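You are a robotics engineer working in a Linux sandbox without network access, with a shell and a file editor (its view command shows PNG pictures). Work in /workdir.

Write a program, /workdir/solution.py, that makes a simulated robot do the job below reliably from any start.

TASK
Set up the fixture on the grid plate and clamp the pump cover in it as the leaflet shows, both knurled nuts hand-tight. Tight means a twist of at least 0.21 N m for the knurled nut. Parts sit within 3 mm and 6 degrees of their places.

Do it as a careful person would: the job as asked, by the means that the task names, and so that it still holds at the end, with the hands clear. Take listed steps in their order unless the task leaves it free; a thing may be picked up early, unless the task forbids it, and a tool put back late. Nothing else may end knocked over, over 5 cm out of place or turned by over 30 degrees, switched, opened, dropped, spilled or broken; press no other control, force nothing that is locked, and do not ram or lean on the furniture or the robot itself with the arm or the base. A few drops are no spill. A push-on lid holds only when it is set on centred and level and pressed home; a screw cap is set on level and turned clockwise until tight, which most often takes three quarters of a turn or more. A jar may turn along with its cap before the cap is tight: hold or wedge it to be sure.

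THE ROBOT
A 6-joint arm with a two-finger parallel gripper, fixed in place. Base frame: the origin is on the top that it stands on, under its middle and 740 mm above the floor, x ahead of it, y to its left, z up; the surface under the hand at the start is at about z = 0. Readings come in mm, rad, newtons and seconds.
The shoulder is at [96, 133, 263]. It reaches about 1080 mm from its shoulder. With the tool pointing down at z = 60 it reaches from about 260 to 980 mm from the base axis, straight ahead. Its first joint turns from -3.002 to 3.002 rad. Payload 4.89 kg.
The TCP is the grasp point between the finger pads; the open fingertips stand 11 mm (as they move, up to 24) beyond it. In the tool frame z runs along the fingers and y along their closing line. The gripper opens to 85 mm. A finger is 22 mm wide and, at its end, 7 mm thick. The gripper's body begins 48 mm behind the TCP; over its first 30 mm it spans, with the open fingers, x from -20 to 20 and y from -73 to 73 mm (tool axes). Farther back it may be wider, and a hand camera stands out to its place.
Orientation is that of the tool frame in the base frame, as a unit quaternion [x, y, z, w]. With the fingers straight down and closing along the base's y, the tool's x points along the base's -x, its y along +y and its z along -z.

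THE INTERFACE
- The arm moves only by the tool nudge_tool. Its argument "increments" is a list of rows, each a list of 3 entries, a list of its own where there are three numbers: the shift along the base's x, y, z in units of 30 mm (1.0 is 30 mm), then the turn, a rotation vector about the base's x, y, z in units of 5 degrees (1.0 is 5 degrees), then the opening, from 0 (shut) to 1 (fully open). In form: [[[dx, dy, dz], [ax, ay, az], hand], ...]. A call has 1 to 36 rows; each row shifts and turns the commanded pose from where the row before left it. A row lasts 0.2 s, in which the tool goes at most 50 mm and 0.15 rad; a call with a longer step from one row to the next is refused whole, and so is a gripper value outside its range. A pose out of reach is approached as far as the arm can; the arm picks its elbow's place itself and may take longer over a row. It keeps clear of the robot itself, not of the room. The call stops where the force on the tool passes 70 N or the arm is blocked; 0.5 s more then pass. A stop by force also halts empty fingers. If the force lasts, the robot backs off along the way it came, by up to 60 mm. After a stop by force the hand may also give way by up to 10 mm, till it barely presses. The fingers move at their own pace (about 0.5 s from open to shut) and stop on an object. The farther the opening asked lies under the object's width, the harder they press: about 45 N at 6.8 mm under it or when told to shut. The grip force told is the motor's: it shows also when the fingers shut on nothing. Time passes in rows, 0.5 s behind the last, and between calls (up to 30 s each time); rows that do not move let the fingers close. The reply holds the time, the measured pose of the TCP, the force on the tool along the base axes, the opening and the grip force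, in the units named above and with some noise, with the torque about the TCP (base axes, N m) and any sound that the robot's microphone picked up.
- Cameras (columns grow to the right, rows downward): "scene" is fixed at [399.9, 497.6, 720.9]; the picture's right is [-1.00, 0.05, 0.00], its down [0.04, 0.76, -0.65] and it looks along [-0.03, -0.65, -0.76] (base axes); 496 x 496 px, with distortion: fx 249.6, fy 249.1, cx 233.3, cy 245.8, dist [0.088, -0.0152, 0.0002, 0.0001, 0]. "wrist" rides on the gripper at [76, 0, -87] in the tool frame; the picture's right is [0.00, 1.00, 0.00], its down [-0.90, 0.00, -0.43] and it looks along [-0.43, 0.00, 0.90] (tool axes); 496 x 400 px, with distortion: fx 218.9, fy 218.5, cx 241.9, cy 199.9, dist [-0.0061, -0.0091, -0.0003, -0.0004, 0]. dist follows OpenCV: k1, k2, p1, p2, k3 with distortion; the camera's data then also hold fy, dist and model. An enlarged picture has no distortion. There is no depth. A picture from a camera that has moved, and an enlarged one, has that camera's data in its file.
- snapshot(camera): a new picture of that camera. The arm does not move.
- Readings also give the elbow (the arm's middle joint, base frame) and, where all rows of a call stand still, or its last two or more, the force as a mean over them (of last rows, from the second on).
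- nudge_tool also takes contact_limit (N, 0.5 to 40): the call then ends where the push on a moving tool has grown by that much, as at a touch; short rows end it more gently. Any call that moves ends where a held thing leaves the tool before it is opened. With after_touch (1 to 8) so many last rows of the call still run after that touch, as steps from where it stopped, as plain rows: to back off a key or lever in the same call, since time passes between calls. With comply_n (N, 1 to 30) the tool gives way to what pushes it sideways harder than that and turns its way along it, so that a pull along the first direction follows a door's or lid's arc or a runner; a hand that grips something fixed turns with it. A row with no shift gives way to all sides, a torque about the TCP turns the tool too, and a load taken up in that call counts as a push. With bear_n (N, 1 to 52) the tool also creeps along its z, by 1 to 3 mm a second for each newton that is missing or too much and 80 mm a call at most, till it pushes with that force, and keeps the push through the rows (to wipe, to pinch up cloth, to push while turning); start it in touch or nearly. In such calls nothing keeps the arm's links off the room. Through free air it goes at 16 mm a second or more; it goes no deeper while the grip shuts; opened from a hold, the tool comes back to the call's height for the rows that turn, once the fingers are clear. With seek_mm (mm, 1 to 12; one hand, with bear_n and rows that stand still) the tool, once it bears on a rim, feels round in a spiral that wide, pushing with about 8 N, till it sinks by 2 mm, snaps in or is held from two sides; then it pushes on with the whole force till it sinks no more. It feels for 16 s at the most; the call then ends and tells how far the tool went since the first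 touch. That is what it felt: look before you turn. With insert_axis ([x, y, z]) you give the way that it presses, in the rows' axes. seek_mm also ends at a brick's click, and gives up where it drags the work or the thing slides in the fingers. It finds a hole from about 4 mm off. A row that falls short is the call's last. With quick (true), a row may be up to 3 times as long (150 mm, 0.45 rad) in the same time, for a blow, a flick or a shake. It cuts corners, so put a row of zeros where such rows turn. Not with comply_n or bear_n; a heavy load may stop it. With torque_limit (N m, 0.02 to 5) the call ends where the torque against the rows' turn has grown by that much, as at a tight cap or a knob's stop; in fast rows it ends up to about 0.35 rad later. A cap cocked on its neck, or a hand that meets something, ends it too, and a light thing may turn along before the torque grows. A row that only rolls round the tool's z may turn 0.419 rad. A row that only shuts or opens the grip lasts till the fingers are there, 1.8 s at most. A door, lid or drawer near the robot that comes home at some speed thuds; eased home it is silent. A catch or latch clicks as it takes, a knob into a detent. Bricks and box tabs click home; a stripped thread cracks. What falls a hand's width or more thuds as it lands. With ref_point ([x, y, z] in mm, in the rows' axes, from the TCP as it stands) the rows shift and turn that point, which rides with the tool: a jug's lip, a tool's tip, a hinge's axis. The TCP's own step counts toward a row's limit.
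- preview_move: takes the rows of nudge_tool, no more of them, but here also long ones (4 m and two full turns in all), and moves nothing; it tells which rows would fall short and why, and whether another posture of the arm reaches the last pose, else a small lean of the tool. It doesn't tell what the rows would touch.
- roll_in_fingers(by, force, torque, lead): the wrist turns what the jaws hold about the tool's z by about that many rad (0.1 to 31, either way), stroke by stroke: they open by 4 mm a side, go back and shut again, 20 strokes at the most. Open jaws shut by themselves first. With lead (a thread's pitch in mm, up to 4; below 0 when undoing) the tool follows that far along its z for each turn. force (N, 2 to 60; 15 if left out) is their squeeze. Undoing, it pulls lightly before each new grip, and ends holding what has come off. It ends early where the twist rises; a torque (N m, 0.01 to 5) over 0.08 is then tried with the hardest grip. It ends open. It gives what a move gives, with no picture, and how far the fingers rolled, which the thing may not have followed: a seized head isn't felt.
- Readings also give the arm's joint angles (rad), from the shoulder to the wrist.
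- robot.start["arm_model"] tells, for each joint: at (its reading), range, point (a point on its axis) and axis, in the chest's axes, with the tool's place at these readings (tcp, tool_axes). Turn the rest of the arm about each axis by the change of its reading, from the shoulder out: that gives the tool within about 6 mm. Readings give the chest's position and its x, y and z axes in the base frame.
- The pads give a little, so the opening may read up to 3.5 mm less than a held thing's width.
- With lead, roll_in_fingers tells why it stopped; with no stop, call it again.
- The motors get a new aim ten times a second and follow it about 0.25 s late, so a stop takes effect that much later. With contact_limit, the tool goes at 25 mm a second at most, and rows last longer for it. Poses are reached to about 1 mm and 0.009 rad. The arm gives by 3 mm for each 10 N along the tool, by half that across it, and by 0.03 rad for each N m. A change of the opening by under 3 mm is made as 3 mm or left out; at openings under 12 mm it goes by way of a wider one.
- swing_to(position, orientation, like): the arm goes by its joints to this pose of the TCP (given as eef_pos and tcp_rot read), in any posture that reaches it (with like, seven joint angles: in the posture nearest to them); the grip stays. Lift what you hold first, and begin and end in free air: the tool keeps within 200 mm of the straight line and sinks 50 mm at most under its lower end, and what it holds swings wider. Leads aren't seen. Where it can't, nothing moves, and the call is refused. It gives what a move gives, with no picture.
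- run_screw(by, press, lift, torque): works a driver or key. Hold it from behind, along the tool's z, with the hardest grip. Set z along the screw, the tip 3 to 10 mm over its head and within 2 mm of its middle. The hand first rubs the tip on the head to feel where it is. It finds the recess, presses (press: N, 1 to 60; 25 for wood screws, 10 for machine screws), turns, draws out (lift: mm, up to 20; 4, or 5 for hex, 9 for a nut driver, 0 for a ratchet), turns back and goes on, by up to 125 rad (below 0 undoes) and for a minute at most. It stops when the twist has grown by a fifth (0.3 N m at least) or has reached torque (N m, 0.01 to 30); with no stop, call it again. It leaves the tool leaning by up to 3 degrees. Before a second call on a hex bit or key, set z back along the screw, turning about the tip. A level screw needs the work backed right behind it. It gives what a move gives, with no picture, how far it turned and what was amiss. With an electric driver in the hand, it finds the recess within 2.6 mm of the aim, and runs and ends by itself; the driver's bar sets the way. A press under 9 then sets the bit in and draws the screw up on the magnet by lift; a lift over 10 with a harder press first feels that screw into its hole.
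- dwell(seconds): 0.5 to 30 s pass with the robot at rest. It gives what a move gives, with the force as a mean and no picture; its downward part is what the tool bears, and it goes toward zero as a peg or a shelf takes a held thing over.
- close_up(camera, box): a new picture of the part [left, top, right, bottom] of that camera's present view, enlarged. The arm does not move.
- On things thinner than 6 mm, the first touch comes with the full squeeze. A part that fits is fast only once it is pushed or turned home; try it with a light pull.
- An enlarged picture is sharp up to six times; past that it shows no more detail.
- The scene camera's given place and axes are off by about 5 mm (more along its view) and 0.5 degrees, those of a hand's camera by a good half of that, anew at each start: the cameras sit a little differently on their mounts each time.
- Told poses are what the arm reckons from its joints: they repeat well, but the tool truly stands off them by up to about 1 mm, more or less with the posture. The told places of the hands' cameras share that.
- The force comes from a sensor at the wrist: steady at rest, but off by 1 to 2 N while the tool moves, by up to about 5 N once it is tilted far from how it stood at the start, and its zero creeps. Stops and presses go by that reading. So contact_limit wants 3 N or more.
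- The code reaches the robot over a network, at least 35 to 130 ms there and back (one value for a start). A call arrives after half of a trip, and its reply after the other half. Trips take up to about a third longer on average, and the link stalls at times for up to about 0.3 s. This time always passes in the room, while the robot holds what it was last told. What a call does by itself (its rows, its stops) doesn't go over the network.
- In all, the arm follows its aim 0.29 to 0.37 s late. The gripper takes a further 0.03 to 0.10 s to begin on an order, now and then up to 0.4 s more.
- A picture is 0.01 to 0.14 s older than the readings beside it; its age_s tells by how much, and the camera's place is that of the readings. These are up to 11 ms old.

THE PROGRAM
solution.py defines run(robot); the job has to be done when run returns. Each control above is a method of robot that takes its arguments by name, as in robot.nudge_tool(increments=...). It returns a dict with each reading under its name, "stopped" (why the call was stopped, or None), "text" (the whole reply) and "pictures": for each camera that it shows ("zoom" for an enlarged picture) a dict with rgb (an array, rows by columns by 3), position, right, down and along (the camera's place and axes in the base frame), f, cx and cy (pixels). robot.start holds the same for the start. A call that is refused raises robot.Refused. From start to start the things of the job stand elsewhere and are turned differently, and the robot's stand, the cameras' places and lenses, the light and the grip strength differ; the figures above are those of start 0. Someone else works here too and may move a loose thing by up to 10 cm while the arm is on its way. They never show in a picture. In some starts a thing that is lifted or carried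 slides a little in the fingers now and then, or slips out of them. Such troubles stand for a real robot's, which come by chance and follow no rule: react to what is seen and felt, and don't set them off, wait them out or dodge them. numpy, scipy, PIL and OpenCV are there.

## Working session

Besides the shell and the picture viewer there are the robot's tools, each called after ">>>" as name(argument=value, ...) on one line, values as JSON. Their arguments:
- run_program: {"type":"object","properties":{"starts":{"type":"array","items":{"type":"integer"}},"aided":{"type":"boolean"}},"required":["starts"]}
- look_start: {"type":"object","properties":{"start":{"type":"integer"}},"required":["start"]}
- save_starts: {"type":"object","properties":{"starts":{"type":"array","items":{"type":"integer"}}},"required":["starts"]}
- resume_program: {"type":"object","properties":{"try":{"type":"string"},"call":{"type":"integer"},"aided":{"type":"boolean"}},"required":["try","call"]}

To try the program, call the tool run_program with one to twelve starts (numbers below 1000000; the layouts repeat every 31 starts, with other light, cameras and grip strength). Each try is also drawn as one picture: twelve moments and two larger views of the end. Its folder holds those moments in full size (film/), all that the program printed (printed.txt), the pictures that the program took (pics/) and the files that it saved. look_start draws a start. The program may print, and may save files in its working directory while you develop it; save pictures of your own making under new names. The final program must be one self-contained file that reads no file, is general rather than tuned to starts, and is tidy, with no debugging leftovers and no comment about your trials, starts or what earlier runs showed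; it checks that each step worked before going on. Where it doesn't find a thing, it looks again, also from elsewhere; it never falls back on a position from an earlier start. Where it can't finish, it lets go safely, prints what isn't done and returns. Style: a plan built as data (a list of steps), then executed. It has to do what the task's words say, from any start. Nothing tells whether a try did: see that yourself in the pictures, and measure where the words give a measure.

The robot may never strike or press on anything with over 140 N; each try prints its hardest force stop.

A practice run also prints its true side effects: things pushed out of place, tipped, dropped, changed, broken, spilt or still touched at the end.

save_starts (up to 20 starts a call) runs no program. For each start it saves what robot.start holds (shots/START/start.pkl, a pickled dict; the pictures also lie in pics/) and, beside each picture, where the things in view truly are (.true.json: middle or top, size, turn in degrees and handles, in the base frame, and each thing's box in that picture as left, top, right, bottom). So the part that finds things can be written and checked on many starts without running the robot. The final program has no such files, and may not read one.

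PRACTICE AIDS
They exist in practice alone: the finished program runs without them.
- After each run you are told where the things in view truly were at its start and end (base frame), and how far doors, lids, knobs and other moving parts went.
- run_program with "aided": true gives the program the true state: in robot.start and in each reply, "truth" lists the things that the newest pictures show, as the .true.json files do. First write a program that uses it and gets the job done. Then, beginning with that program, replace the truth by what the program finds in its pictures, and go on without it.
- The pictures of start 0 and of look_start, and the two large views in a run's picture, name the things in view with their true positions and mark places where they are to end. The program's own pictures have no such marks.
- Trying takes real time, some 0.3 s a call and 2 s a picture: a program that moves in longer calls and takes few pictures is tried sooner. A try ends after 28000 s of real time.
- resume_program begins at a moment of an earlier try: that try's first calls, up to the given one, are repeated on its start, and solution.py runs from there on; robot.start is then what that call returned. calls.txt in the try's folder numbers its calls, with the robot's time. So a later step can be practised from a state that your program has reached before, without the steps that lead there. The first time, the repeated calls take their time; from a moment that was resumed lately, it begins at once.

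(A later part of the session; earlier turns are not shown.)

```bash
cd /workdir && sed -n 1,300p src/50_job.py
```

```text
# ---------------------------------------------------------------- looking

SEEN = 0.5  # the agreement from which a part counts as seen


class Scout:
    """Takes the hand from place to place, and finds things with its camera."""

    def __init__(self, arm):
        self.arm, self.eye, self.cell = arm, Eye(arm), None
        self.stations, self.views = [], []

    def bearing(self, point):
        return np.arctan2(*(point - self.arm.base)[1::-1])

    def route(self, goal, opening, load=None):
        """Poses from above the tool to above goal, if need be by way of the plate; or none."""
        arm, room, hub = self.arm, Room(self.arm, self.cell), self.cell.plate[:3, 3] + 220 * UP
        for stops in ([arm.at, goal], [arm.at, hand_pose(hub, self.bearing(hub)), goal]):
            legs = [room.way(a, b, opening, load) for a, b in zip(stops, stops[1:])]
            if all(legs) and arm.allows(sum(legs, []) + [goal]):
                return sum(legs, [])
        return []

    def travel(self, goal, opening=None, load=None):
        """Up, across and down to goal. Tells whether there was a way."""
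        arm = self.arm
        poses = self.route(goal, max(opening or 0, arm.opening), load)
        if poses:
            if poses[0][2, 3] > arm.at[2, 3] + 1:
                arm.go(poses[0], stride=15 if load else 40)
            arm.follow(poses[1:], opening)
            if poses[-1][2, 3] > goal[2, 3] + 1:
                arm.go(goal, stride=20)
        return bool(poses)

    def view(self, points, margin, yaw, distance, slant):
        """A view of the points from about that side, distance and slant."""
        room, middle = Room(self.arm, self.cell), np.atleast_2d(points).mean(0)
        options = product((0, 0.25, 0.6), within(165, 15) * DEG, within(40, 10) * DEG)
        tools = (self.eye.stand(middle, yaw + turn, distance * (1 + farther), slant * DEG, lean)
                 for farther, turn, lean in sorted(options, key=lambda o: np.abs(o) @ (2, 1, 2)))
        free = (tool for tool in tools if room.gap(tool, FULL_OPENING, under=20) > 20
                and abs(self.arm.posture(tool).roll) < 2.7)
        for tool in islice(free, 0, 60, 5):
            if self.travel(tool, FULL_OPENING):
                return self.eye.look(points, margin)
        raise Trouble("there is no place to look from")

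    def pair(self, points, margin, distance, slant):
        """Two views of the points from different sides."""
        bearing = self.bearing(np.atleast_2d(points).mean(0))
        side = 1 if wrap(yaw_of(self.arm.at) + np.pi - bearing) > 0 else -1
        return [self.view(points, margin, bearing + turn * DEG, distance, slant)
                for turn in (55 * side, -55 * side)]

    # -- the workplace

    def explore(self):
        """Find the plate, the leaflet and the parts, and fit the camera to the plate."""
        self.cell = cell = Cell(self.find_plate())
        self.lay_out_stations()
        for reach in (500, 800):
            self.survey(reach)
            leaflet, share = Ground(self.views, cell.plate).leaflet()
            if DEBUG: say('leaflet', pp(leaflet), share)
            if share > 0.75:
                break
        else:
            raise Trouble("the leaflet was not found")
        cell.leaflet = carry(leaflet, LEAFLET)
        self.measure_plate()
        self.identify(self.views, fallen=False)
        if cell.missing():
            self.survey(800)
            self.identify(self.views, fallen=False)
        cell.ground = Ground(self.views, cell.plate)
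        cell.furnish()

    def find_plate(self):
        arm, eye = self.arm, self.eye
        arm.go(shifted(arm.at, UP * max(400 - arm.at[2, 3], 1)), FULL_OPENING)
        for bearing in np.radians([-15, -65, 35, -115, 85]):
            tool = eye.stand(carry(upright(arm.base * (1, 1, 0), bearing), (440, 0, 0)), bearing, 500)
            if not arm.allows(arm.path(tool)):
                continue
            arm.go(tool)
            plate, share = find_grid(eye.shoot((0, 0), (eye.size[0], CLEAR_ROWS)), PLATE_THICK)
            if share > 0.3:
                arm.go(eye.stand(plate[:3, 3], self.bearing(plate[:3, 3]), 420, 3 * DEG))
                view = eye.look(plate[:3, 3], 200)
                plate, share = find_grid(view, PLATE_THICK)
                if DEBUG: say('grid', share, pp(plate))
                if share > 0.6:
                    eye.take_table_colour(view, plate)
                    return plate
        raise Trouble("the grid plate was not found")

    def lay_out_stations(self):
        """Places to survey, to and fro on arcs round the robot."""
        base, ahead = np.r_[self.arm.base[:2], self.cell.table], self.bearing(self.cell.plate[:3, 3])
        self.stations = [carry(upright(base, ahead + side * turn), (radius, 0, 0))
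                         for radius, side in ((330, 1), (590, -1), (850, 1))
                         for turn in within(1.7, 270 / (radius + 60))]
        self.views = []

    def survey(self, reach):
        """Add views of the stations that are left within that reach of the plate."""
        distances = apart(np.reshape(self.stations, (-1, 3)), self.cell.plate[:3, 3])
        for station in [s for s, distance in zip(self.stations, distances) if distance < reach]:
            with suppress(Trouble):
                self.views.append(self.view(station, 195, self.bearing(station), 440, 3))
        self.stations = [s for s, distance in zip(self.stations, distances) if distance >= reach]

    def measure_plate(self):
        """Feel the plate's height, fit it and the camera to views, and find its labelled side."""
        arm, cell, plate = self.arm, self.cell, self.cell.plate
        ahead = self.bearing(plate[:3, 3])
        views, marks = [], {}
        for yaw in sorted(yaw_of(plate) + np.arange(4) * np.pi / 2, key=lambda y: wrap(y - ahead)):
            views.append(self.view(carry(plate, GRID), 12, yaw, 250, 8))
            side = -round(np.sin(yaw - yaw_of(plate)))
            if side:
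                face = lattice([-70, 70], [65 * side, 30 * side], [-20, 0])
                marks[side] = self.view(carry(plate, face), 12, yaw, 290, 34)
        touch = hand_pose(carry(plate, (20, 20, fingertip(0))), ahead)
        if not self.travel(shifted(touch, 40 * UP), 1):
            raise Trouble("there is no free way to the plate")
        arm.go(shifted(touch, 12 * UP), 0)
        if arm.go(shifted(touch, -10 * UP), stride=1.5, contact_limit=5):
            raise Trouble("the plate's top was not felt")
        top = arm.at[2, 3] - fingertip(0)
        arm.go(shifted(touch, 60 * UP))
        plate, share = self.eye.calibrate(views + list(marks.values()), plate, top)
        lettering = {side: view.detail(carry(plate, lattice(within(45, 0.4), [65 * side],
                                                            within(4, 0.4) - 11)).reshape(-1, 21, 3))
                     for side, view in marks.items()}
        if DEBUG: say('calibrated', pp(plate), share, pp(self.eye.correction)); say('label', np.array([lettering[1], lettering[-1]]) * 100)
        if share < 0.7 or max(lettering.values()) < 2 * min(lettering.values()):
            raise Trouble("the plate's holes or its label could not be made out")
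        cell.plate = plate @ upright((0, 0, 0), np.pi * (lettering[1] > lettering[-1]))

    # -- the parts

    def identify(self, views, fallen, spots=None):
        """Take in the missing parts that the views show, at the spots or where their colour is."""
        cell, inspected = self.cell, []
        while missing := cell.missing():
            sightings = []
            for name in missing:
                tilts = KINDS[name].rests if fallen else None
                for spot in cell.blobs(views, name) if spots is None else spots:
                    score, at = cell.examine(views, name, spot, tilts)
                    if score > SEEN:
                        sightings.append((score, Thing(name, at)))
            for score, thing in sorted(sightings, key=first, reverse=True):
                if (thing.name not in cell.missing() or not cell.is_free(thing) or len(inspected) > 5
                        or any(apart(thing.middle, spot) < 8 for spot in inspected)):
                    continue
                doubtful = fallen or score < 0.75 or any(
                    other.name != thing.name and rival > score - 0.15
                    and apart(other.middle, thing.middle) < 12 for rival, other in sightings)
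                if DEBUG: say('sighting', thing.name, score, thing.middle, tilt_of(thing.at) / DEG, bool(doubtful))
                if doubtful:
                    inspected.append(thing.middle)
                    thing = self.inspect(thing)
                if thing:
                    cell.things.append(thing)
                    if DEBUG: tell(self.eye, thing)
            if cell.missing() == missing:
                break

    def inspect(self, sighted):
        """The missing part that two close views show where one was sighted, if any."""
        cell, spot, fits = self.cell, sighted.middle, []
        views = self.pair(spot, 25 + np.ptp(sighted.shape.cloud, axis=0).max() / 2, 200, 22)
        names = [name for name in cell.missing() if KINDS[name].colour == sighted.kind.colour]
        for leaning in (False, True):
            for name in names:
                slants = (10, 22) if KINDS[name].repeat else range(15, 180, 25)
                for tilt in slants if leaning else KINDS[name].rests:
                    score, at = cell.examine(views, name, spot, [tilt], reach=14)
                    if cell.is_free(Thing(name, at)):
                        fits.append((score, Thing(name, at)))
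            score, thing = max(fits, key=first, default=(0, None))
            if score > 0.8:
                break
        if DEBUG: say('  inspect', views[0].index, [(t.name[-3:], round(float(s), 2), round(tilt_of(t.at) / DEG)) for s, t in sorted(fits, key=first)[-4:]])
        return thing if score > SEEN else None

    def search(self, lead):
        """Look for the missing parts round the lead, then on the plate, then everywhere."""
        cell = self.cell
        lead = cell.plate[:3, 3] if lead is None else lead
        views = self.pair(np.r_[lead[:2], cell.table], 170, 380, 10)
        self.identify(views, fallen=True)
        self.identify(views, True, [np.r_[lead[:2], cell.table + 10]])
        if cell.missing():
            views = self.pair(carry(cell.plate, GRID), 45, 300, 12)
            self.identify(views, fallen=True)
            spots = carry(cell.plate, lattice(within(160, 40), within(60, 30), [10]))
            self.identify(views, True, spots)
        if cell.missing():
            self.lay_out_stations()
        for reach in (500, 800):
            if cell.missing():
                self.survey(reach)
                self.identify(self.views, fallen=True)

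    def locate(self, thing, views=None, reach=7):
        """How well the thing shows at about its place, and its pose, from where the hand is."""
        views = views or [self.eye.look(thing.cloud, reach + 3)]
        lying = np.sin(tilt_of(thing.at)) > 0.2
        turns = within(8, 4) * DEG if thing.kind.repeat or lying else [0]
        guesses = [turned(thing.at, turn * UP, thing.middle) for turn in turns]
        score, at = seek(views, thing.kind, guesses, lattice(*2 * [within(reach, 0.5)], [0]),
                         (2, 2, 0.2, 0.003, 0.003, 0.05))
        if DEBUG: say('locate', thing.name, views[0].index, score, at[:3, 3] - thing.at[:3, 3]); tell(self.eye, Thing(thing.name, at))
        return score, at


# ---------------------------------------------------------------- handling

NUT_START = 7.5  # how far over its seat a nut stands before it is turned
HOVER = 22  # how far over the fixture a part is looked at before it goes in


class Load(Thing):
    """A part in the fingers; held is its pose in the tool's frame."""

    def __init__(self, thing, width, view):
        super().__init__(thing.name, thing.at)
        self.width = width
        self.held = inverse(view.tool) @ thing.at
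        self.score, self.shown = self._fit(view, [self.held], 1)

    def _fit(self, view, guesses, reach):
        axes = view.tool[:3, :3]
        shifts = lattice(within(2 * reach, 0.5), within(1, 0.5), within(reach, 0.5)) @ axes.T
        spread = (2, 0.5, 2, 0.02, 0.06, 0.04 if self.kind.repeat else 0.02)
        score, at = seek([view], self.kind, [view.tool @ held for held in guesses], shifts, spread, axes)
        return score, inverse(view.tool) @ at

    def follow(self, view):
        """Find how far the part has slid and turned in the fingers since the last view."""
        score, shown = view.agreement(self.kind, view.tool @ self.shown), self.shown
        grip = (fingertip(self.width) - 6) * UP
        if score < self.score - 0.08:
            guesses = [shifted(turned(shown @ upright((0, 0, 0), spin), (0, pitch, 0), grip), sag * UP)
                       for sag in (0, 8, 16) for pitch in within(16, 8) * DEG
                       for spin in (within(12, 4) * DEG if self.kind.repeat else [0])]
            fits = [(score + 0.05, shown), self._fit(view, [shown], 2), self._fit(view, guesses, 4)]
            score, shown = max(fits, key=lambda fit: fit[0] - 0.004 * np.linalg.norm(fit[1] - fits[0][1]))
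        if DEBUG: say('in hand', view.index, score, 'was', self.score, carry(shown, self.shape.middle) - carry(self.shown, self.shape.middle), np.degrees(rotvec(shown @ inverse(self.shown))))
        if score < 0.8 * SEEN:
            raise Trouble(f"the {self.name} can't be made out in the fingers")
        slide = shown @ inverse(self.shown)
        self.held, self.shown = slide @ self.held, shown
        if DEBUG: tell(view.eye, Thing(self.name, view.tool @ self.held))
        return np.linalg.norm(carry(slide, grip) - grip), np.linalg.norm(rotvec(slide))

    @property
    def is_straight(self):
        off_axis = apart(carry(self.held, self.shape.middle), UP)
        return -self.held[2, 2] > np.cos(3 * DEG) and off_axis < 2.5


class Job:
    """Carries out the plan's steps, and keeps track of those that are done."""

    def __init__(self, robot):
        self.arm = Arm(robot)
        self.scout = Scout(self.arm)
        self.done, self.load, self.lead, self.refused = {}, None, None, []

    @property
    def cell(self):
        return self.scout.cell

    def work(self):
        self.scout.explore()
        attempts = Counter()
        while len(self.done) < len(PLAN) or not self.review():
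            step = next(step for step in PLAN if step not in self.done)
            attempts[step] += 1
            if attempts[step] > ATTEMPTS or self.arm.state["time"] > TIME_ALLOWED:
                raise Trouble(f"the {step.kind} gives too much trouble")
            try:
                self.attempt(step)
            except Trouble as trouble:
                print(f"{step.kind}: {trouble}")
                if DEBUG: say('TROUBLE', trouble)
                self.recover()

    def recover(self):
        """Free the hand, find what has gone astray, and check what was done before."""
        with suppress(Trouble):
            self.let_go()
            if DEBUG: save_state(self, 'R')
            if self.cell.missing():
```

```bash
cd /workdir && sed -n 301,600p src/50_job.py; ls runs | tail -20; ls
```

```text
                self.scout.search(self.lead)
            if not self.cell.missing():
                self.review()

    def attempt(self, step):
        """Take one part as far towards the step's seat as one grasp can."""
        if DEBUG: say('=====', step.kind, step.seat, self.arm.state['time']); save_state(self, 'A')
        seat = self.seat(step)
        things = sorted((thing for thing in self.cell.things
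                         if thing.name == step.kind and thing not in self.done.values()),
                        key=lambda thing: apart(thing.middle, seat.place))
        if not things:
            raise Trouble("it was not found")
        if step.action != "screw" and self.is_seated(things[0], seat):
            self.done[step] = things[0]
            return
        grasp = self.choose(step, things)
        self.lead = grasp.thing.middle
        self.approach(grasp)
        self.grip(grasp)
        if not grasp.goal.is_seat:
            self.set_down([grasp.goal])
            self.scout.search(self.lead)
            return
        at = self.insert(step, seat)
        if step.action == "screw":
            self.tighten(at)
        if step.action == "press":
            self.press()
        thing = self.release(at)
        score, thing.at = self.scout.locate(thing)
        if score < 0.8 * SEEN or not self.is_seated(thing, seat):
            raise Trouble("it is not seen in its seat")
        self.cell.things.append(thing)
        self.done[step], self.refused = thing, []

    # -- choices

    def seat(self, step):
        repeat = KINDS[step.kind].repeat
        yaws = np.arange(0, 2 * np.pi, repeat) if repeat else ROUND
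        return Goal(carry(self.cell.plate, step.seat), yaw_of(self.cell.plate) + step.yaw + yaws, 0, True)

    @staticmethod
    def is_seated(thing, seat, above=2.0):
        """Whether the thing stands on the seat's axis, at most that far above it."""
        askew = np.abs(wrap(seat.yaws - yaw_of(thing.at))).min() * bool(thing.kind.repeat)
        return (apart(thing.at[:3, 3], seat.place) < 2.5 and thing.at[2, 3] < seat.place[2] + above
                and max(tilt_of(thing.at), askew) < 4 * DEG)

    def clearings(self, near, tilts):
        """Goals on free parts of the table; a lying part is to lie across the arm's way."""
        spots = list(self.cell.ground.clearings(self.cell.things, self.arm.base, near))
        for tilt, spot in product(tilts, spots):
            across = self.scout.bearing(spot) + np.pi / 2 + np.add.outer((0, np.pi), within(0.3, 0.3))
            yield Goal(spot, across.ravel() if 45 < tilt < 135 else ROUND, tilt * DEG, False)

    def choose(self, step, things):
        """A grasp that takes one of the things to its seat, or else makes it easier to take."""
        kind, seat = KINDS[step.kind], self.seat(step)
        is_post = step.seat[2] < 0
        rooms = [Room(self.arm, self.cell, thing) for thing in things]
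        for thing, room in zip(things, rooms):
            if tilt_of(thing.at) < (135 if is_post else 45) * DEG:
                if grasp := room.grasp(thing, kind.grips, seat, step.action == "screw", self.refused):
                    return grasp
        for thing, room in zip(things, rooms):
            tilt = tilt_of(thing.at) / DEG
            tilts = [rest for rest in (kind.rests[1:] if is_post else (0, 55, *kind.rests[1:]))
                     if tilt - 135 < rest < tilt + 30]
            for goal in self.clearings(thing.middle, tilts):
                grips = kind.grips + (kind.spare if 45 < tilt < 135 else [])
                if grasp := room.grasp(thing, grips, goal, False, self.refused):
                    return grasp
        self.refused = []
        self.cell.things.remove(things[0])
        self.lead = things[0].middle
        raise Trouble("there is no way to take hold of it")

    # -- moves

    def backed_off(self, tool, thing):
        """The tool's pose drawn back till the fingertips are clear of the thing."""
        local = carry(inverse(tool), thing.cloud)
        nearest = local[np.abs(local[:, 0]) < 25, 2].min()
        return tool @ pose((nearest - fingertip(0) - 12) * UP)

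    def approach(self, grasp):
        """Bring the hand over the thing, and see exactly where that stands."""
        thing = grasp.thing
        if DEBUG: say('grasp', thing.name, grasp.merit, 'lean', 180 - tilt_of(thing.at @ grasp.hold) / DEG, 'tip', carry(grasp.hold, fingertip(grasp.width) * UP), 'open', grasp.opening, grasp.goal.place, grasp.goal.tilt / DEG)
        if not self.scout.travel(self.backed_off(thing.at @ grasp.hold, thing), grasp.opening):
            self.refused.append(thing.at @ grasp.hold)
            raise Trouble("there is no free way to it")
        for _ in range(3):
            score, at = self.scout.locate(thing)
            if score < SEEN:
                break
            moved, thing.at = apart(at[:3, 3], thing.at[:3, 3]), at
            if moved < 2:
                return
            self.arm.go(self.backed_off(at @ grasp.hold, thing))
        self.cell.things.remove(thing)
        raise Trouble("it is not where it was last seen")

    def grip(self, grasp):
        arm, thing = self.arm, grasp.thing
        tool = thing.at @ grasp.hold
        arm.aim(self.backed_off(tool, thing), 1.0)
        self.cell.things.remove(thing)
        if not arm.go(tool, stride=5, contact_limit=6):
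            if np.linalg.norm(arm.at[:3, 3] - tool[:3, 3]) > 4:
                self.refused.append(tool)
                raise Trouble("the fingers met something on their way to it")
            arm.go(shifted(arm.at, UP))
        arm.still(2, 0)
        view = self.scout.eye.look(thing.cloud, 8)
        score, thing.at = self.scout.locate(thing, [view], 4)
        if abs(arm.opening - grasp.width + 1) > 3 or score < 0.8 * SEEN:
            raise Trouble("the fingers did not close on it")
        self.load = Load(thing, grasp.width, view)

    def bring(self, goals, height):
        """Carry the load to that height over the first goal that suits it; gives its pose there."""
        arm, load = self.arm, self.load
        for goal in goals:
            at = Room(arm, self.cell).placing(load.kind, inverse(load.held), load.width, goal, arm.at)[1]
            if at is not None and self.scout.travel(shifted(at @ inverse(load.held), height * UP),
                                                    load=load):
                return at
        raise Trouble("there is no room to put it down as it is held")

    def line_up(self, step, at):
        """See how the load lies in the fingers, and bring it just over its pose in the seat."""
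        arm, load = self.arm, self.load
        if arm.opening < load.width / 2:
            raise Trouble("it has slipped out of the fingers")
        slid, turn = load.follow(self.scout.eye.look(carry(arm.at @ load.held, load.shape.cloud), 12))
        if slid > 9 or turn > 20 * DEG or step.action == "screw" and not load.is_straight:
            raise Trouble("it has slid too far in the fingers")
        arm.aim(shifted(at @ inverse(load.held), (load.kind.entry + 3) * UP), 0.6)

    def lower(self, step, at):
        """Lower the load to its pose in the seat, feeling for that. Tells whether it got there."""
        arm, load, is_nut = self.arm, self.load, step.action == "screw"
        tool = at @ inverse(load.held)
        end = NUT_START if is_nut else max(shortfall(load.kind, inverse(load.held), load.width), 0)
        if arm.at[2, 3] > tool[2, 3] + end - 3:
            arm.go(shifted(tool, (end - 4) * UP), stride=2, contact_limit=8)
        is_held = True
        if is_nut or arm.at[2, 3] > tool[2, 3] + end + 1.5:
            is_held = arm.still(2, bear_n=12, seek_mm=4, insert_axis=[0, 0, -1])["stopped"]
        if DEBUG: say('depth', (arm.at - tool)[:3, 3], 'end', end)
        above = arm.at[2, 3] - tool[2, 3] - end
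        return above < 1.5 and (not is_nut or above > -3.5 and "sank" in (is_held or ""))

    def insert(self, step, seat):
        """Take the load into its seat, unless it has already entered it; gives its pose there."""
        arm, load, entry = self.arm, self.load, self.load.kind.entry
        if self.is_seated(load, seat, entry):
            at = shifted(load.at, (seat.place - load.at[:3, 3]) * UP)
        else:
            at = self.bring([seat], entry + HOVER)
            self.line_up(step, at)
        for tries_left in (2, 1, 0):
            if self.lower(step, at):
                return at
            rise = at[2, 3] + entry + HOVER - (arm.at @ load.held)[2, 3]
            if not arm.go(shifted(arm.at, rise * UP), stride=4, contact_limit=20):
                self.load = None
                raise Trouble("it has jammed on its way in")
            if tries_left:
                self.line_up(step, at)
        raise Trouble("it does not go into its seat")

    def press(self):
        """Press the load home with a yielding wrist, so that no pin stays cocked under it."""
        for _ in range(2):
            self.arm.still(5, bear_n=16, comply_n=1, insert_axis=[0, 0, -1])
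        if self.arm.state["contact_force"][2] < 8:
            raise Trouble("it does not bear on its supports")

    def tighten(self, at):
        """Run the nut down till the twist asked for is reached; undo it if it binds too early."""
        arm, load, self.load = self.arm, self.load, None
        for _ in range(5):
            stopped = arm.call("roll_in_fingers", by=31, force=20, torque=TIGHT,
                               lead=THREAD_PITCH)["stopped"] or ""
            left = (arm.at @ load.held)[2, 3] - at[2, 3]
            if DEBUG: say('left', left)
            if stopped or left < -3:
                break
        if "torque asked" in stopped and left < NUT_START / 2:
            self.load = load
            return
        if arm.opening > load.width / 2:
            arm.call("roll_in_fingers", by=-31, force=30, lead=-THREAD_PITCH)
            self.load = load if abs(arm.opening - load.width) < 3 else None
        raise Trouble("it did not run down tight")

    def set_down(self, goals):
        """Put the load on the table. As it may topple there, it has to be found anew."""
        at = self.bring(goals, 20)
        self.arm.go(shifted(at @ inverse(self.load.held), -8 * UP), stride=2.5, contact_limit=5)
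        self.release(at)

    def release(self, at):
        """Open the fingers and draw them back from the load, which has that pose."""
        thing, opening = Thing(self.load.name, at), self.load.width + 8
        self.load, self.lead = None, at[:3, 3]
        self.arm.still(1, opening)
        self.arm.go(self.backed_off(self.arm.at, thing), stride=10)
        return thing

    def let_go(self):
        """After a trouble: put down what is still held, and lift the hand clear."""
        arm, load = self.arm, self.load
        self.lead = arm.at[:3, 3]
        if load and arm.opening > 4:
            try:
                self.set_down(self.clearings(self.lead, load.kind.rests))
            except Trouble:
                if self.load and arm.opening > 4:
                    arm.go(shifted(arm.at, (self.cell.table - arm.at[2, 3]) * UP), stride=4, contact_limit=5)
                self.lead = arm.at[:3, 3]
        self.load = None
        if arm.grip < arm.opening or arm.opening < 4:
            arm.still(1, arm.opening + 8)
        if arm.at[2, 3] < 150:
            arm.go(shifted(arm.at @ pose(-25 * UP), 25 * UP), stride=10)

    def review(self):
        """Check the fitted parts that lie open to view. Tells whether all are in their seats."""
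        uncovered = [step for step, thing in self.done.items() if not any(
            other.middle[2] > thing.middle[2] and apart(other.cloud, thing.middle).min() < 8
            for other in self.cell.things)]
        bearing = self.scout.bearing(self.cell.plate[:3, 3])
        for turn in (0, 1.2, -1.2):
            if uncovered:
                points = np.concatenate([self.done[step].cloud for step in uncovered])
                box = lattice(*zip(points.min(0), points.max(0)))
                view = self.scout.view(box, 12, bearing + turn, 260, 10)
                for step in uncovered[:]:
                    score, at = self.scout.locate(self.done[step], [view], 4)
                    if score > SEEN and self.is_seated(Thing(step.kind, at), self.seat(step)):
                        uncovered.remove(step)
        for step in uncovered:
            print(f"{step.kind}: it has left its seat")
            self.cell.things.remove(self.done.pop(step))
        return not uncovered


def run(robot):
    job = Job(robot)
    try:
        job.work()
    except Trouble as trouble:
        print(f"Stopped: {trouble}")
    try:
        if job.cell:
            job.let_go()
    except Trouble as trouble:
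        print(f"The hand could not be lifted clear: {trouble}")
    for step in PLAN:
        if step not in job.done:
            print(f"Not done: {step.action} the {step.kind} at {step.seat[:2]}")
    if len(job.done) == len(PLAN):
        print("The fixture is set up and the cover is clamped.")
020_start4
021_start3
022_start3
023_start3
023_start5
023_start6
023_start7
023_start8
023_start9
024_start3
025_start3
026_start3
027_start3
028_start3
029_start10
029_start11
029_start12
029_start13
029_start14
029_start15
build.sh
dev
old
pics
runs
shots
solution.py
src
start0
```

```bash
cd /workdir && for s in 10 12 14; do echo "--- $s"; cat runs/029_start$s/printed.txt | cut -c1-200 | head -30; done; ls runs/029_start11; cat runs/029_start11/* 2>/dev/null | head; grep -n "not seen in its seat" -B22 runs/029_start12/log.txt | cut -c1-230
```

```text
--- 10
pump cover: dropped on purpose 0/13
heel post: dropped on purpose 12/16
clamp strap: dropped on purpose 11/16
knurled nut: dropped on purpose 2/7
datum ball: dropped on purpose 4/17
The fixture is set up and the cover is clamped.
--- 12
locating pin: dropped on purpose 3/11
locating pin: it is not seen in its seat
locating pin: dropped on purpose 3/10
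locating pin: stopped in row 2: the held thing left the tool; the commanded pose is now the measured one
pump cover: dropped on purpose 4/18
heel post: dropped on purpose 2/5
knurled nut: dropped on purpose 6/9
knurled nut: stopped in row 5: the held thing left the tool; the commanded pose is now the measured one
knurled nut: dropped on purpose 11/19
The fixture is set up and the cover is clamped.
--- 14
locating pin: dropped on purpose 3/16
locating pin: dropped on purpose 5/9
heel post: dropped on purpose 9/12
heel post: dropped on purpose 1/22
heel post: it was not found
clamp strap: dropped on purpose 3/19
clamp strap: dropped on purpose 9/14
thick washer: dropped on purpose 2/8
thick washer: there is no way to take hold of it
knurled nut: dropped on purpose 5/10
The fixture is set up and the cover is clamped.
ground.pkl
log.txt
pics
printed.txt
solution.py
stateA_00141.4.pkl
stateA_00188.5.pkl
stateA_00210.4.pkl
stateA_00246.2.pkl
stateA_00281.9.pkl
stateA_00306.8.pkl
stateA_00340.2.pkl
stateA_00365.1.pkl
stateA_00401.9.pkl
stateA_00432.8.pkl
stateA_00455.4.pkl
stateA_00495.6.pkl
stateA_00524.9.pkl
stateA_00555.2.pkl
stateA_00577.0.pkl
stateA_00601.0.pkl
stateA_00633.1.pkl
stateA_00654.1.pkl
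stateA_00679.4.pkl
stateA_00713.6.pkl
stateA_00733.2.pkl
stateA_00753.0.pkl
stateA_00786.0.pkl
stateA_01120.7.pkl
stateA_01211.3.pkl
stateA_01331.9.pkl
stateA_01385.5.pkl
stateA_01426.7.pkl
stateR_00151.6.pkl
stateR_00228.2.pkl
stateR_00321.7.pkl
stateR_00385.3.pkl
stateR_00475.6.pkl
stateR_00540.1.pkl
stateR_00617.2.pkl
stateR_00694.3.pkl
stateR_00768.8.pkl
stateR_01078.6.pkl
stateR_01122.1.pkl
stateR_01212.4.pkl
stateR_01353.6.pkl
stateR_01386.5.pkl
stateR_01437.6.pkl
view000.pkl
view001.pkl
view002.pkl
view003.pkl
view004.pkl
view005.pkl
view006.pkl
view007.pkl
view008.pkl
view009.pkl
view010.pkl
view011.pkl
view012.pkl
view013.pkl
view014.pkl
view015.pkl
view016.pkl
view017.pkl
view018.pkl
view019.pkl
view020.pkl
view021.pkl
view022.pkl
view023.pkl
view024.pkl
view025.pkl
view026.pkl
view027.pkl
view028.pkl
view029.pkl
view030.pkl
view031.pkl
view032.pkl
view033.pkl
view034.pkl
view035.pkl
view036.pkl
view037.pkl
view038.pkl
view039.pkl
view040.pkl
view041.pkl
view042.pkl
view043.pkl
view044.pkl
view045.pkl
view046.pkl
view047.pkl
view048.pkl
view049.pkl
view050.pkl
view051.pkl
view052.pkl
view053.pkl
view054.pkl
view055.pkl
view056.pkl
view057.pkl
view058.pkl
view059.pkl
view060.pkl
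view061.pkl
view062.pkl
view063.pkl
view064.pkl
view065.pkl
view066.pkl
view067.pkl
view068.pkl
view069.pkl
view070.pkl
view071.pkl
view072.pkl
view073.pkl
view074.pkl
view075.pkl
view076.pkl
view077.pkl
view078.pkl
view079.pkl
view080.pkl
view081.pkl
view082.pkl
view083.pkl
view084.pkl
view085.pkl
view086.pkl
view087.pkl
view088.pkl
view089.pkl
view090.pkl
view091.pkl
view092.pkl
view093.pkl
view094.pkl
view095.pkl
view096.pkl
view097.pkl
view098.pkl
view099.pkl
view100.pkl
view101.pkl
view102.pkl
view103.pkl
view104.pkl
view105.pkl
view106.pkl
view107.pkl
view108.pkl
view109.pkl
view110.pkl
view111.pkl
view112.pkl
view113.pkl
view114.pkl
view115.pkl
view116.pkl
view117.pkl
view118.pkl
view119.pkl
view120.pkl
view121.pkl
view122.pkl
view123.pkl
view124.pkl
view125.pkl
view126.pkl
view127.pkl
view128.pkl
view129.pkl
view130.pkl
view131.pkl
view132.pkl
view133.pkl
view134.pkl
view135.pkl
view136.pkl
view137.pkl
view138.pkl
view139.pkl
view140.pkl
view141.pkl
view142.pkl
view143.pkl
view144.pkl
view145.pkl
view146.pkl
view147.pkl
view148.pkl
view149.pkl
view150.pkl
view151.pkl
view152.pkl
view153.pkl
view154.pkl
view155.pkl
view156.pkl
view157.pkl
view158.pkl
view159.pkl
view160.pkl
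view161.pkl
view162.pkl
view163.pkl
view164.pkl
view165.pkl
view166.pkl
view167.pkl
view168.pkl
view169.pkl
view170.pkl
view171.pkl
view172.pkl
view173.pkl
view174.pkl
view175.pkl
view176.pkl
view177.pkl
view178.pkl
view179.pkl
view180.pkl
view181.pkl
view182.pkl
view183.pkl
view184.pkl
view185.pkl
view186.pkl
view187.pkl
view188.pkl
view189.pkl
view190.pkl
view191.pkl
view192.pkl
view193.pkl
view194.pkl
view195.pkl
view196.pkl
view197.pkl
view198.pkl
view199.pkl
view200.pkl
view201.pkl
view202.pkl
view203.pkl
view204.pkl
view205.pkl
view206.pkl
view207.pkl
view208.pkl
view209.pkl
view210.pkl
view211.pkl
view212.pkl
view213.pkl
view214.pkl
view215.pkl
view216.pkl
view217.pkl
view218.pkl
view219.pkl
view220.pkl
view221.pkl
view222.pkl
view223.pkl
view224.pkl
view225.pkl
view226.pkl
view227.pkl
view228.pkl
view229.pkl
view230.pkl
view231.pkl
view232.pkl
���}�(�cells��numpy._core.multiarray��_reconstruct����numpy��ndarray���K��Cb���R�(KMUMUK��h�dtype����f8�����R�(K�<�NNNJ����J����Kt�b�BX�*@bz]��S�܆�t������D�@bz]��S�܆�tp�����D�@bz]��S�܆�tP�����D�@bz]��S�܆�t0�����D�@bz]��S�܆�t�����D�@bz]��S�܆�t������D�@bz]��S�܆�tЇ����D�@bz]��S�܆�t������D�@bz]��S�܆�t������D�@bz]��S�܆�tp�����D�@bz]��S�܆�tP�����D�@bz]��S�܆�t0�����D�@bz]��S�܆�t�����D�@bz]��S�܆�t������D�@bz]��S�܆�tІ����D�@bz]��S�܆�t������D�@bz]��S�܆�t������D�@bz]��S�܆�tp�����D�@bz]��S�܆�tP�����D�@bz]��S�܆�t0�����D�@bz]��S�܆�t�����D�@bz]��S�܆�t������D�@bz]��S�܆�tЅ����D�@bz]��S�܆�t������D�@bz]��S�܆�t������D�@bz]��S�܆�tp�����D�@bz]��S�܆�tP�����D�@bz]��S�܆�t0�����D�@bz]��S�܆�t�����D�@bz]��S�܆�t������D�@bz]��S�܆�tЄ����D�@bz]��S�܆�t������D�@bz]��S�܆�t������D�@bz]��S�܆�tp�����D�@bz]��S�܆�tP�����D�@bz]��S�܆�t0�����D�@bz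]��S�܆�t�����D�@bz]��S�܆�t������D�@bz]��S�܆�tЃ����D�@bz]��S�܆�t������D�@bz]��S�܆�t������D�@bz]��S�܆�tp�����D�@bz]��S�܆�tP�����D�@bz]��S�܆�t0�����D�@bz]��S�܆�t�����D�@bz]��S�܆�t������D�@bz]��S�܆�tЂ����D�@bz]��S�܆�t������D�@bz]��S�܆�t������D�@bz]��S�܆�tp�����D�@bz]��S�܆�tP�����D�@bz]��S�܆�t0�����D�@bz]��S�܆�t�����D�@bz]��S�܆�t������D�@bz]��S�܆�tЁ����D�@bz]��S�܆�t������D�@bz]��S�܆�t������D�@bz]��S�܆�tp�����D�@bz]��S�܆�tP�����D�@bz]��S�܆�t0�����D�@bz]��S�܆�t�����D�@bz]��S�܆�t������D�@bz]��S�܆�tЀ����D�@bz]��S�܆�t������D�@bz]��S�܆�t������D�@bz]��S�܆�tp�����D�@bz]��S�܆�tP�����D�@bz]��S�܆�t0�����D�@bz]��S�܆�t�����D�@bz]��S����&�����D�@bz]��S����&�����D�@bz]��S����&`����D�@bz]��S����& ����D�@bz]��S����&�~����D�@bz]��S����&�~����D�@bz]��S����&`~����D�@bz]��S����& ~����D�@bz]��S����&�}����D�@bz]��S����&�}����D�@bz]��S����&`}����D�@bz]��S����& }����D�@bz]��S����&�|����D�@bz]��S����&�|����D�@bz]��S����&`|����D�@bz]��S����& |����D�@bz]��S����&�{����D�@bz]��S����&�{����D�@bz]��S����&`{����D�@bz]��S����& {����D�@bz]��S����&�z����D�@bz]��S����&�z����D�@bz]��S����&`z����D�@bz]��S����& z����D�@bz]��S����&�y����D�@bz]��S����&�y����D�@bz]��S����&`y����D�@bz]��S����& y����D�@bz]��S����&�x����D�@bz]��S����&�x����D�@bz]��S����&`x����D�@bz]��S����& x����D�@bz]��S����&�w����D�@bz]��S����&�w����D�@bz]��S����&`w����D�@bz]��S����& w����D�@bz]��S����&�v����D�@bz]��S����&�v����D�@bz]��S����&`v����D�@bz]��S����& v����D�@bz]��S����&�u����D�@bz]��S����&�u����D�@bz]��S����&`u����D�@bz]��S����& u����D�@bz]��S����&�t����D�@bz]��S����&�t����D�@bz]��S����&`t����D�@bz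]��S����& t����D�@bz]��S����&�s����D�@bz]��S����&�s����D�@bz]��S����&`s����D�@bz]��S����& s����D�@bz]��S����&�r����D�@bz]��S����&�r����D�@bz]��S����&`r����D�@bz]��S����& r����D�@bz]��S����&�q����D�@bz]��S����&�q����D�@bz]��S����&`q����D�@bz]��S����& q����D�@bz]��S����&�p����D�@bz]��S����&�p����D�@bz]��S����&`p����D�@bz]��S����& p����D�@bz]��S�o��M�o����D�@bz]��S�o��M@o����D�@bz]��S�o��M�n����D�@bz]��S�o��M@n����D�@bz]��S�o��M�m����D�@bz]��S�o��M@m����D�@bz]��S�o��M�l����D�@bz]��S�o��M@l����D�@bz]��S�o��M�k����D�@bz]��S�o��M@k����D�@bz]��S�o��M�j����D�@bz]��S�o��M@j����D�@bz]��S�o��M�i����D�@bz]��S�o��M@i����D�@bz]��S�o��M�h����D�@bz]��S�o��M@h����D�@bz]��S�o��M�g����D�@bz]��S�o��M@g����D�@bz]��S�o��M�f����D�@bz]��S�o��M@f����D�@bz]��S�o��M�e����D�@bz]��S�o��M@e����D�@bz]��S�o��M�d����D�@bz]��S�o��M@d����D�@bz]��S�o��M�c����D�@bz]��S�o��M@c����D�@bz]��S�o��M�b����D�@bz]��S�o��M@b����D�@bz]��S�o��M�a����D�@bz]��S�o��M@a����D�@bz]��S�o��M�`����D�@bz]��S�o��M@`����D�@bz]��S��6̧��_����D�@bz]��S��6̧��^����D�@bz]��S��6̧��]����D�@bz]��S��6̧��\����D�@bz]��S��6̧��[����D�@bz]��S��6̧��Z����D�@bz]��S��6̧��Y����D�@bz]��S��6̧��X����D�@bz]��S��6̧��W����D�@bz]��S��6̧��V����D�@bz]��S��6̧��U����D�@bz]��S��6̧��T����D�@bz]��S��6̧��S����D�@bz]��S��6̧��R����D�@bz]��S��6̧��Q����D�@bz]��S��6̧��P����D�@bz]��S��m�O7O����D�@bz]��S��m�O7M����D�@bz]��S��m�O7K����D�@bz]��S��m�O7I����D�@bz]��S��m�O7G����D�@bz]��S��m�O7E����D�@bz]��S��m�O7C����D�@bz]��S��m�O7A����D�@bz]��S�x�0�n>����D�@bz]��S�x�0�n:����D�@bz]��S�x�0�n6����D�@bz]��S�x�0�n2����D�@bz]��S��a>�,����D�@bz]��S��a>�$����D�@bz]��S��m�|�	����D�@bz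]��S��ۆ�t����D�@bz]��S��H���?���D�@bz]��S� �<�E�@���D�@bz]��S�I��"�#@���D�@bz]��S�I��"�+@���D�@bz]��S��$�`��1@���D�@bz]��S��$�`��5@���D�@bz]��S��$�`��9@���D�@bz]��S��$�`��=@���D�@bz]��S�D�g���@@���D�@bz]��S�D�g���B@���D�@bz]��S�D�g���D@���D�@bz]��S�D�g���F@���D�@bz]��S�D�g���H@���D�@bz]��S�D�g���J@���D�@bz]��S�D�g���L@���D�@bz]��S�D�g���N@���D�@bz]��S�"�3XdP@���D�@bz]��S�"�3XdQ@���D�@bz]��S�"�3XdR@���D�@bz]��S�"�3XdS@���D�@bz]��S�"�3XdT@���D�@bz]��S�"�3XdU@���D�@bz]��S�"�3XdV@���D�@bz]��S�"�3XdW@���D�@bz]��S�"�3XdX@���D�@bz]��S�"�3XdY@���D�@bz]��S�"�3XdZ@���D�@bz]��S�"�3Xd[@���D�@bz]��S�"�3Xd\@���D�@bz]��S�"�3Xd]@���D�@bz]��S�"�3Xd^@���D�@bz]��S�"�3Xd_@���D�@bz]��S���,�?`@���D�@bz]��S���,��`@���D�@bz]��S���,�?a@���D�@bz]��S���,��a@���D�@bz]��S���,�?b@���D�@bz]��S���,��b@���D�@bz]��S���,�?c@���D�@bz]��S���,��c@���D�@bz]��S���,�?d@���D�@bz]��S���,��d@���D�@bz]��S���,�?e@���D�@bz]��S���,��e@���D�@bz]��S���,�?f@���D�@bz]��S���,��f@���D�@bz]��S���,�?g@���D�@bz]��S���,��g@���D�@bz]��S���,�?h@���D�@bz]��S���,��h@���D�@bz]��S���,�?i@���D�@bz]��S���,��i@���D�@bz]��S���,�?j@���D�@bz]��S���,��j@���D�@bz]��S���,�?k@���D�@bz]��S���,��k@���D�@bz]��S���,�?l@���D�@bz]��S���,��l@���D�@bz]��S���,�?m@���D�@bz]��S���,��m@���D�@bz]��S���,�?n@���D�@bz]��S���,��n@���D�@bz]��S���,�?o@���D�@bz]��S���,��o@���D�@bz]��S�H��p@���D�@bz]��S�H��_p@���D�@bz]��S�H�ٟp@���D�@bz]��S�H���p@���D�@bz]��S�H��q@���D�@bz]��S�H��_q@���D�@bz]��S�H�ٟq@���D�@bz]��S�H���q@���D�@bz]��S�H��r@���D�@bz]��S�H��_r@���D�@bz]��S�H�ٟr@���D�@bz]��S�H���r@���D�@bz]��S�H��s@���D�@bz]��S�H��_s@���D�@bz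]��S�H�ٟs@���D�@bz]��S�H���s@���D�@bz]��S�H��t@���D�@bz]��S�H��_t@���D�@bz]��S�H�ٟt@���D�@bz]��S�H���t@���D�@bz]��S�H��u@���D�@bz]��S�H��_u@���D�@bz]��S�H�ٟu@���D�@bz]��S�H���u@���D�@bz]��S�H��v@���D�@bz]��S�H��_v@���D�@bz]��S�H�ٟv@���D�@bz]��S�H���v@���D�@bz]��S�H��w@���D�@bz]��S�H��_w@���D�@bz]��S�H�ٟw@���D�@bz]��S�H���w@���D�@bz]��S�H��x@���D�@bz]��S�H��_x@���D�@bz]��S�H�ٟx@���D�@bz]��S�H���x@���D�@bz]��S�H��y@���D�@bz]��S�H��_y@���D�@bz]��S�H�ٟy@���D�@bz]��S�H���y@���D�@bz]��S�H��z@���D�@bz]��S�H��_z@���D�@bz]��S�H�ٟz@���D�@bz]��S�H���z@���D�@bz]��S�H��{@���D�@bz]��S�H��_{@���D�@bz]��S�H�ٟ{@���D�@bz]��S�H���{@���D�@bz]��S�H��|@���D�@bz]��S�H��_|@���D�@bz]��S�H�ٟ|@���D�@bz]��S�H���|@���D�@bz]��S�H��}@���D�@bz]��S�H��_}@���D�@bz]��S�H�ٟ}@���D�@bz]��S�H���}@���D�@bz]��S�H��~@���D�@bz]��S�H��_~@���D�@bz]��S�H�ٟ~@���D�@bz]��S�H���~@���D�@bz]��S�H��@���D�@bz]��S�H��_@���D�@bz]��S�H�ٟ@���D�@bz]��S�H���@���D�@bz]��S�$y���@���D�@bz]��S�$y��/�@���D�@bz]��S�$y��O�@���D�@bz]��S�$y��o�@���D�@bz]��S�$y�쏀@���D�@bz]��S�$y�쯀@���D�@bz]��S�$y��π@���D�@bz]��S�$y���@���D�@bz]��S�$y���@���D�@bz]��S�$y��/�@���D�@bz]��S�$y��O�@���D�@bz]��S�$y��o�@���D�@bz]��S�$y�쏁@���D�@bz]��S�$y�쯁@���D�@bz]��S�$y��ρ@���D�@bz]��S�$y���@���D�@bz]��R�܆�t������D�@bz]��R�܆�tp�����D�@bz]��R�܆�tP�����D�@bz]��R�܆�t0�����D�@bz]��R�܆�t�����D�@bz]��R�܆�t������D�@bz]��R�܆�tЇ����D�@bz]��R�܆�t������D�@bz]��R�܆�t������D�@bz]��R�܆�tp�����D�@bz]��R�܆�tP�����D�@bz]��R�܆�t0�����D�@bz]��R�܆�t�����D�@bz]��R�܆�t������D�@bz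]��R�܆�tІ����D�@bz]��R�܆�t������D�@bz]��R�܆�t������D�@bz]��R�܆�tp�����D�@bz]��R�܆�tP�����D�@bz]��R�܆�t0�����D�@bz]��R�܆�t�����D�@bz]��R�܆�t������D�@bz]��R�܆�tЅ����D�@bz]��R�܆�t������D�@bz]��R�܆�t������D�@bz]��R�܆�tp�����D�@bz]��R�܆�tP�����D�@bz]��R�܆�t0�����D�@bz]��R�܆�t�����D�@bz]��R�܆�t������D�@bz]��R�܆�tЄ����D�@bz]��R�܆�t������D�@bz]��R�܆�t������D�@bz]��R�܆�tp�����D�@bz]��R�܆�tP�����D�@bz]��R�܆�t0�����D�@bz]��R�܆�t�����D�@bz]��R�܆�t������D�@bz]��R�܆�tЃ����D�@bz]��R�܆�t������D�@bz]��R�܆�t������D�@bz]��R�܆�tp�����D�@bz]��R�܆�tP�����D�@bz]��R�܆�t0�����D�@bz]��R�܆�t�����D�@bz]��R�܆�t������D�@bz]��R�܆�tЂ����D�@bz]��R�܆�t������D�@bz]��R�܆�t������D�@bz]��R�܆�tp�����D�@bz]��R�܆�tP�����D�@bz]��R�܆�t0�����D�@bz]��R�܆�t�����D�@bz]��R�܆�t������D�@bz]��R�܆�tЁ����D�@bz]��R�܆�t������D�@bz]��R�܆�t������D�@bz]��R�܆�tp�����D�@bz]��R�܆�tP�����D�@bz]��R�܆�t0�����D�@bz]��R�܆�t�����D�@bz]��R�܆�t������D�@bz]��R�܆�tЀ����D�@bz]��R�܆�t������D�@bz]��R�܆�t������D�@bz]��R�܆�tp�����D�@bz]��R�܆�tP�����D�@bz]��R�܆�t0�����D�@bz]��R�܆�t�����D�@bz]��R����&�����D�@bz]��R����&�����D�@bz]��R����&`����D�@bz]��R����& ����D�@bz]��R����&�~����D�@bz]��R����&�~����D�@bz]��R����&`~����D�@bz]��R����& ~����D�@bz]��R����&�}����D�@bz]��R����&�}����D�@bz]��R����&`}����D�@bz]��R����& }����D�@bz]��R����&�|����D�@bz]��R����&�|����D�@bz]��R����&`|����D�@bz]��R����& |����D�@bz]��R����&�{����D�@bz]��R����&�{����D�@bz]��R����&`{����D�@bz]��R����& {����D�@bz]��R����&�z����D�@bz]��R����&�z����D�@bz]��R����&`z����D�@bz]��R����& z����D�@bz]��R����&�y����D�@bz]��R����&�y����D�@bz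]��R����&`y����D�@bz]��R����& y����D�@bz]��R����&�x����D�@bz]��R����&�x����D�@bz]��R����&`x����D�@bz]��R����& x����D�@bz]��R����&�w����D�@bz]��R��< truncated lines 410-22136 >
...��t�bu.      >  1.1 [409.9, -240.2, 400.7] [0.1, 0.5, -0.7] 85.1  
      >  2.9 [558.3, -133.4, 412.7] [-0.3, 0.6, 0.1] 85.1  
      >  4.4 [654.3, -125.1, 354.1] [-0.7, 0.2, 0.0] 85.1  
grid 0.82 [601.18, -112.67, 22.0, 0.0, 0.0, 135.0]
      >  7.4 [297.6, -298.8, 352.1] [0.5, -0.1, -0.7] 85.1  
      >  9.6 [435.1, -77.8, 353.0] [0.0, -0.3, -0.2] 85.1  
      >  11.9 [398.5, 178.2, 352.8] [0.2, -0.7, -0.2] 85.1  
      >  14.4 [581.4, 376.7, 352.4] [-0.3, -0.5, -0.1] 85.1  
      >  17.5 [688.4, 134.6, 352.5] [0.7, 0.3, -0.3] 85.1  
      >  19.8 [688.7, -132.4, 352.8] [0.9, 0.7, -0.8] 85.1  
153-      >  200.7 [450.4, -132.6, 49.8] [-1.9, 0.7, -0.1] 34.6  
154-locate locating pin 46 0.92 [-2.05, -0.88, 0.15]
155-    truth [455.0, -162.0, 10.0] -171.0 90 err [0.3, -0.05, 0.01] tilt 90.0
156-      >  201.9 [450.6, -132.7, 51.0] [-1.8, 0.3, -0.8] 34.6  
157-locate locating pin 47 0.92 [0.01, 0.0, 0.1]
158-    truth [455.0, -162.0, 10.0] -171.0 90 err [0.3, -0.04, 0.12] tilt 89.99
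159-      > {'contact_limit': 6} 204.0 [453.1, -149.1, 28.4] [-2.3, 0.8, -0.2] 34.6  
160-      >  205.3 [453.1, -149.1, 28.5] [-2.3, 0.7, 0.3] 19.4  ['mean force: [-2.27, 0.69, 0.03]']
161-locate locating pin 48 0.84 [-0.46, -0.2, 0.08]
162-    truth [455.0, -162.0, 10.0] -171.0 90 err [-0.11, -0.24, 0.18] tilt 90.05
163-      >  206.8 [452.8, -149.0, 39.7] [-2.1, 0.1, -1.8] 19.4  
164-      >  210.3 [498.1, -354.2, 112.1] [3.6, 1.8, -0.3] 19.4  
165-      >  211.5 [497.1, -352.3, 76.8] [3.3, 1.4, -0.9] 19.4  
166-in hand 49 0.8 was 0.85 [0.0, 0.0, 0.0] [0.0, -0.0, 0.0]
167-    truth [510.0, -339.0, 64.0] 126.0 0 err [-0.04, -0.19, -0.39] tilt 0.26
168-      > {'contact_limit': 8} 213.1 [497.4, -353.5, 58.2] [3.8, 1.6, -0.7] 19.4  
169-      > {'contact_limit': 8} 215.6 [497.3, -352.8, 44.8] [2.6, 3.6, 6.5] 19.4  
170-depth [0.04, 0.21, 3.7] end 6.15
171-      >  217.2 [497.3, -353.2, 44.8] [3.8, 1.6, -0.1] 28.4  ['mean force: [3.65, 1.39, 0.05]']
172-      >  218.6 [482.1, -367.0, 57.0] [4.1, 1.8, -0.8] 28.8  
173-locate locating pin 50 0.0 [0.0, 0.0, 0.0]
174-    truth [535.0, -330.0, 32.0] 148.0 90 err [-24.87, -9.95, -4.14] tilt 0.0
175:TROUBLE it is not seen in its seat
```

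```bash
cd /workdir && grep -v '^      ' runs/029_start14/log.txt | grep -n "was not found\|no way to take" -B14 -A10 | cut -c1-220
```

```text
152-locate heel post 96 0.69 [0.31, -0.28, -0.06]
153-    truth [713.0, -232.0, 32.0] -72.0 90 err [0.35, -0.23, -0.42] tilt 90.04
154-TROUBLE dropped on purpose 1/22
155-sighting heel post 0.67 [706.74, -216.66, 31.66] 90.0 True
156-  inspect 99 [('ost', 0.39, 103), ('ost', 0.4, 95), ('ost', 0.4, 95), ('ost', 0.42, 73)]
157-sighting heel post 0.71 [706.98, -216.68, 31.66] 90.0 True
158-  inspect 103 [('ost', 0.35, 104), ('ost', 0.39, 73), ('ost', 0.43, 90), ('ost', 0.43, 90)]
159-sighting heel post 0.71 [707.51, -216.8, 31.66] 90.0 True
160-  inspect 105 [('ost', 0.39, 119), ('ost', 0.41, 90), ('ost', 0.41, 90), ('ost', 0.42, 74)]
161-sighting heel post 0.66 [708.47, -217.54, 23.66] 90.0 True
162-  inspect 120 [('ost', 0.34, 61), ('ost', 0.36, 119), ('ost', 0.36, 90), ('ost', 0.36, 90)]
163-sighting heel post 0.66 [708.47, -217.54, 23.66] 90.0 True
164-  inspect 128 [('ost', 0.33, 36), ('ost', 0.37, 119), ('ost', 0.48, 90), ('ost', 0.48, 90)]
165-===== heel post (120, 0, -14) 605.8
166:TROUBLE it was not found
167-sighting heel post 0.71 [706.53, -216.57, 31.66] 90.0 True
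168-  inspect 132 [('ost', 0.38, 121), ('ost', 0.4, 90), ('ost', 0.4, 90), ('ost', 0.42, 74)]
169-sighting heel post 0.71 [706.53, -216.54, 31.66] 90.0 True
170-  inspect 134 [('ost', 0.38, 121), ('ost', 0.4, 90), ('ost', 0.4, 90), ('ost', 0.42, 74)]
171-sighting heel post 0.7 [706.96, -216.57, 31.66] 90.0 True
172-  inspect 138 [('ost', 0.34, 115), ('ost', 0.41, 74), ('ost', 0.53, 90), ('ost', 0.53, 90)]
173-    truth [706.0, -217.0, 32.0] -68.0 90 err [0.38, 0.89, -0.34] tilt 90.0
174-locate pump cover 140 0.9 [-0.25, 0.2, -0.44]
175-    truth [601.0, -177.0, 53.0] 134.0 0 err [-0.18, 0.57, -0.79] tilt 0.23
176-locate heel post 140 0.71 [0.62, 0.4, -0.02]
--
267-locate clamp strap 182 0.92 [-0.6, 0.66, 0.14]
268-    truth [539.0, -117.0, 56.0] 135.0 180 err [0.57, 0.6, 0.12] tilt 0.07
269-===== thick washer (-80, 0, 40) 914.5
270-grasp thick washer 33.69 lean 0.0 tip [0.0, -0.0, 1.0] open 36.0 [657.83, -233.28, 61.66] 0.0
271-locate thick washer 183 0.8 [0.08, -0.1, 0.0]
272-    truth [789.0, -180.0, 17.0] 132.0 0 err [0.04, 0.34, -0.34] tilt 0.02
273-locate thick washer 184 0.72 [0.05, -0.74, 0.01]
274-    truth [788.0, -180.0, 17.0] 131.0 0 err [1.09, -0.39, -0.33] tilt 0.02
275-in hand 185 0.77 was 0.74 [0.0, 0.0, 0.0] [-0.0, 0.0, -0.0]
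276-    truth [657.0, -233.0, 102.0] 125.0 0 err [0.91, -0.66, -0.82] tilt 0.19
277-depth [0.12, 0.17, 0.01] end 0
278-locate thick washer 186 0.78 [-0.0, 0.28, 0.12]
279-    truth [657.0, -233.0, 65.0] 124.0 0 err [0.83, -0.01, -0.22] tilt 0.04
280-===== thick washer (80, 0, 40) 931.7
281:TROUBLE there is no way to take hold of it
282-sighting thick washer 0.72 [730.53, -164.49, 3.91] 14.56 True
283-  inspect 191 [('her', 0.52, 143), ('her', 0.59, 164), ('her', 0.75, 0), ('her', 0.8, 0)]
284-    truth [730.0, -165.0, 3.0] 141.0 0 err [0.22, 0.12, -0.34] tilt 0.0
285-locate pump cover 193 0.83 [-0.08, 0.32, -0.28]
286-    truth [601.0, -177.0, 53.0] 134.0 0 err [-0.01, 0.69, -0.63] tilt 0.22
287-locate clamp strap 193 0.91 [-0.77, 1.14, 0.18]
288-    truth [539.0, -117.0, 56.0] 135.0 180 err [0.4, 1.07, 0.16] tilt 0.06
289-locate thick washer 193 0.82 [-0.35, 0.61, 0.0]
290-    truth [657.0, -233.0, 65.0] 124.0 0 err [0.48, 0.6, -0.21] tilt 0.07
291-===== thick washer (80, 0, 40) 961.7
```

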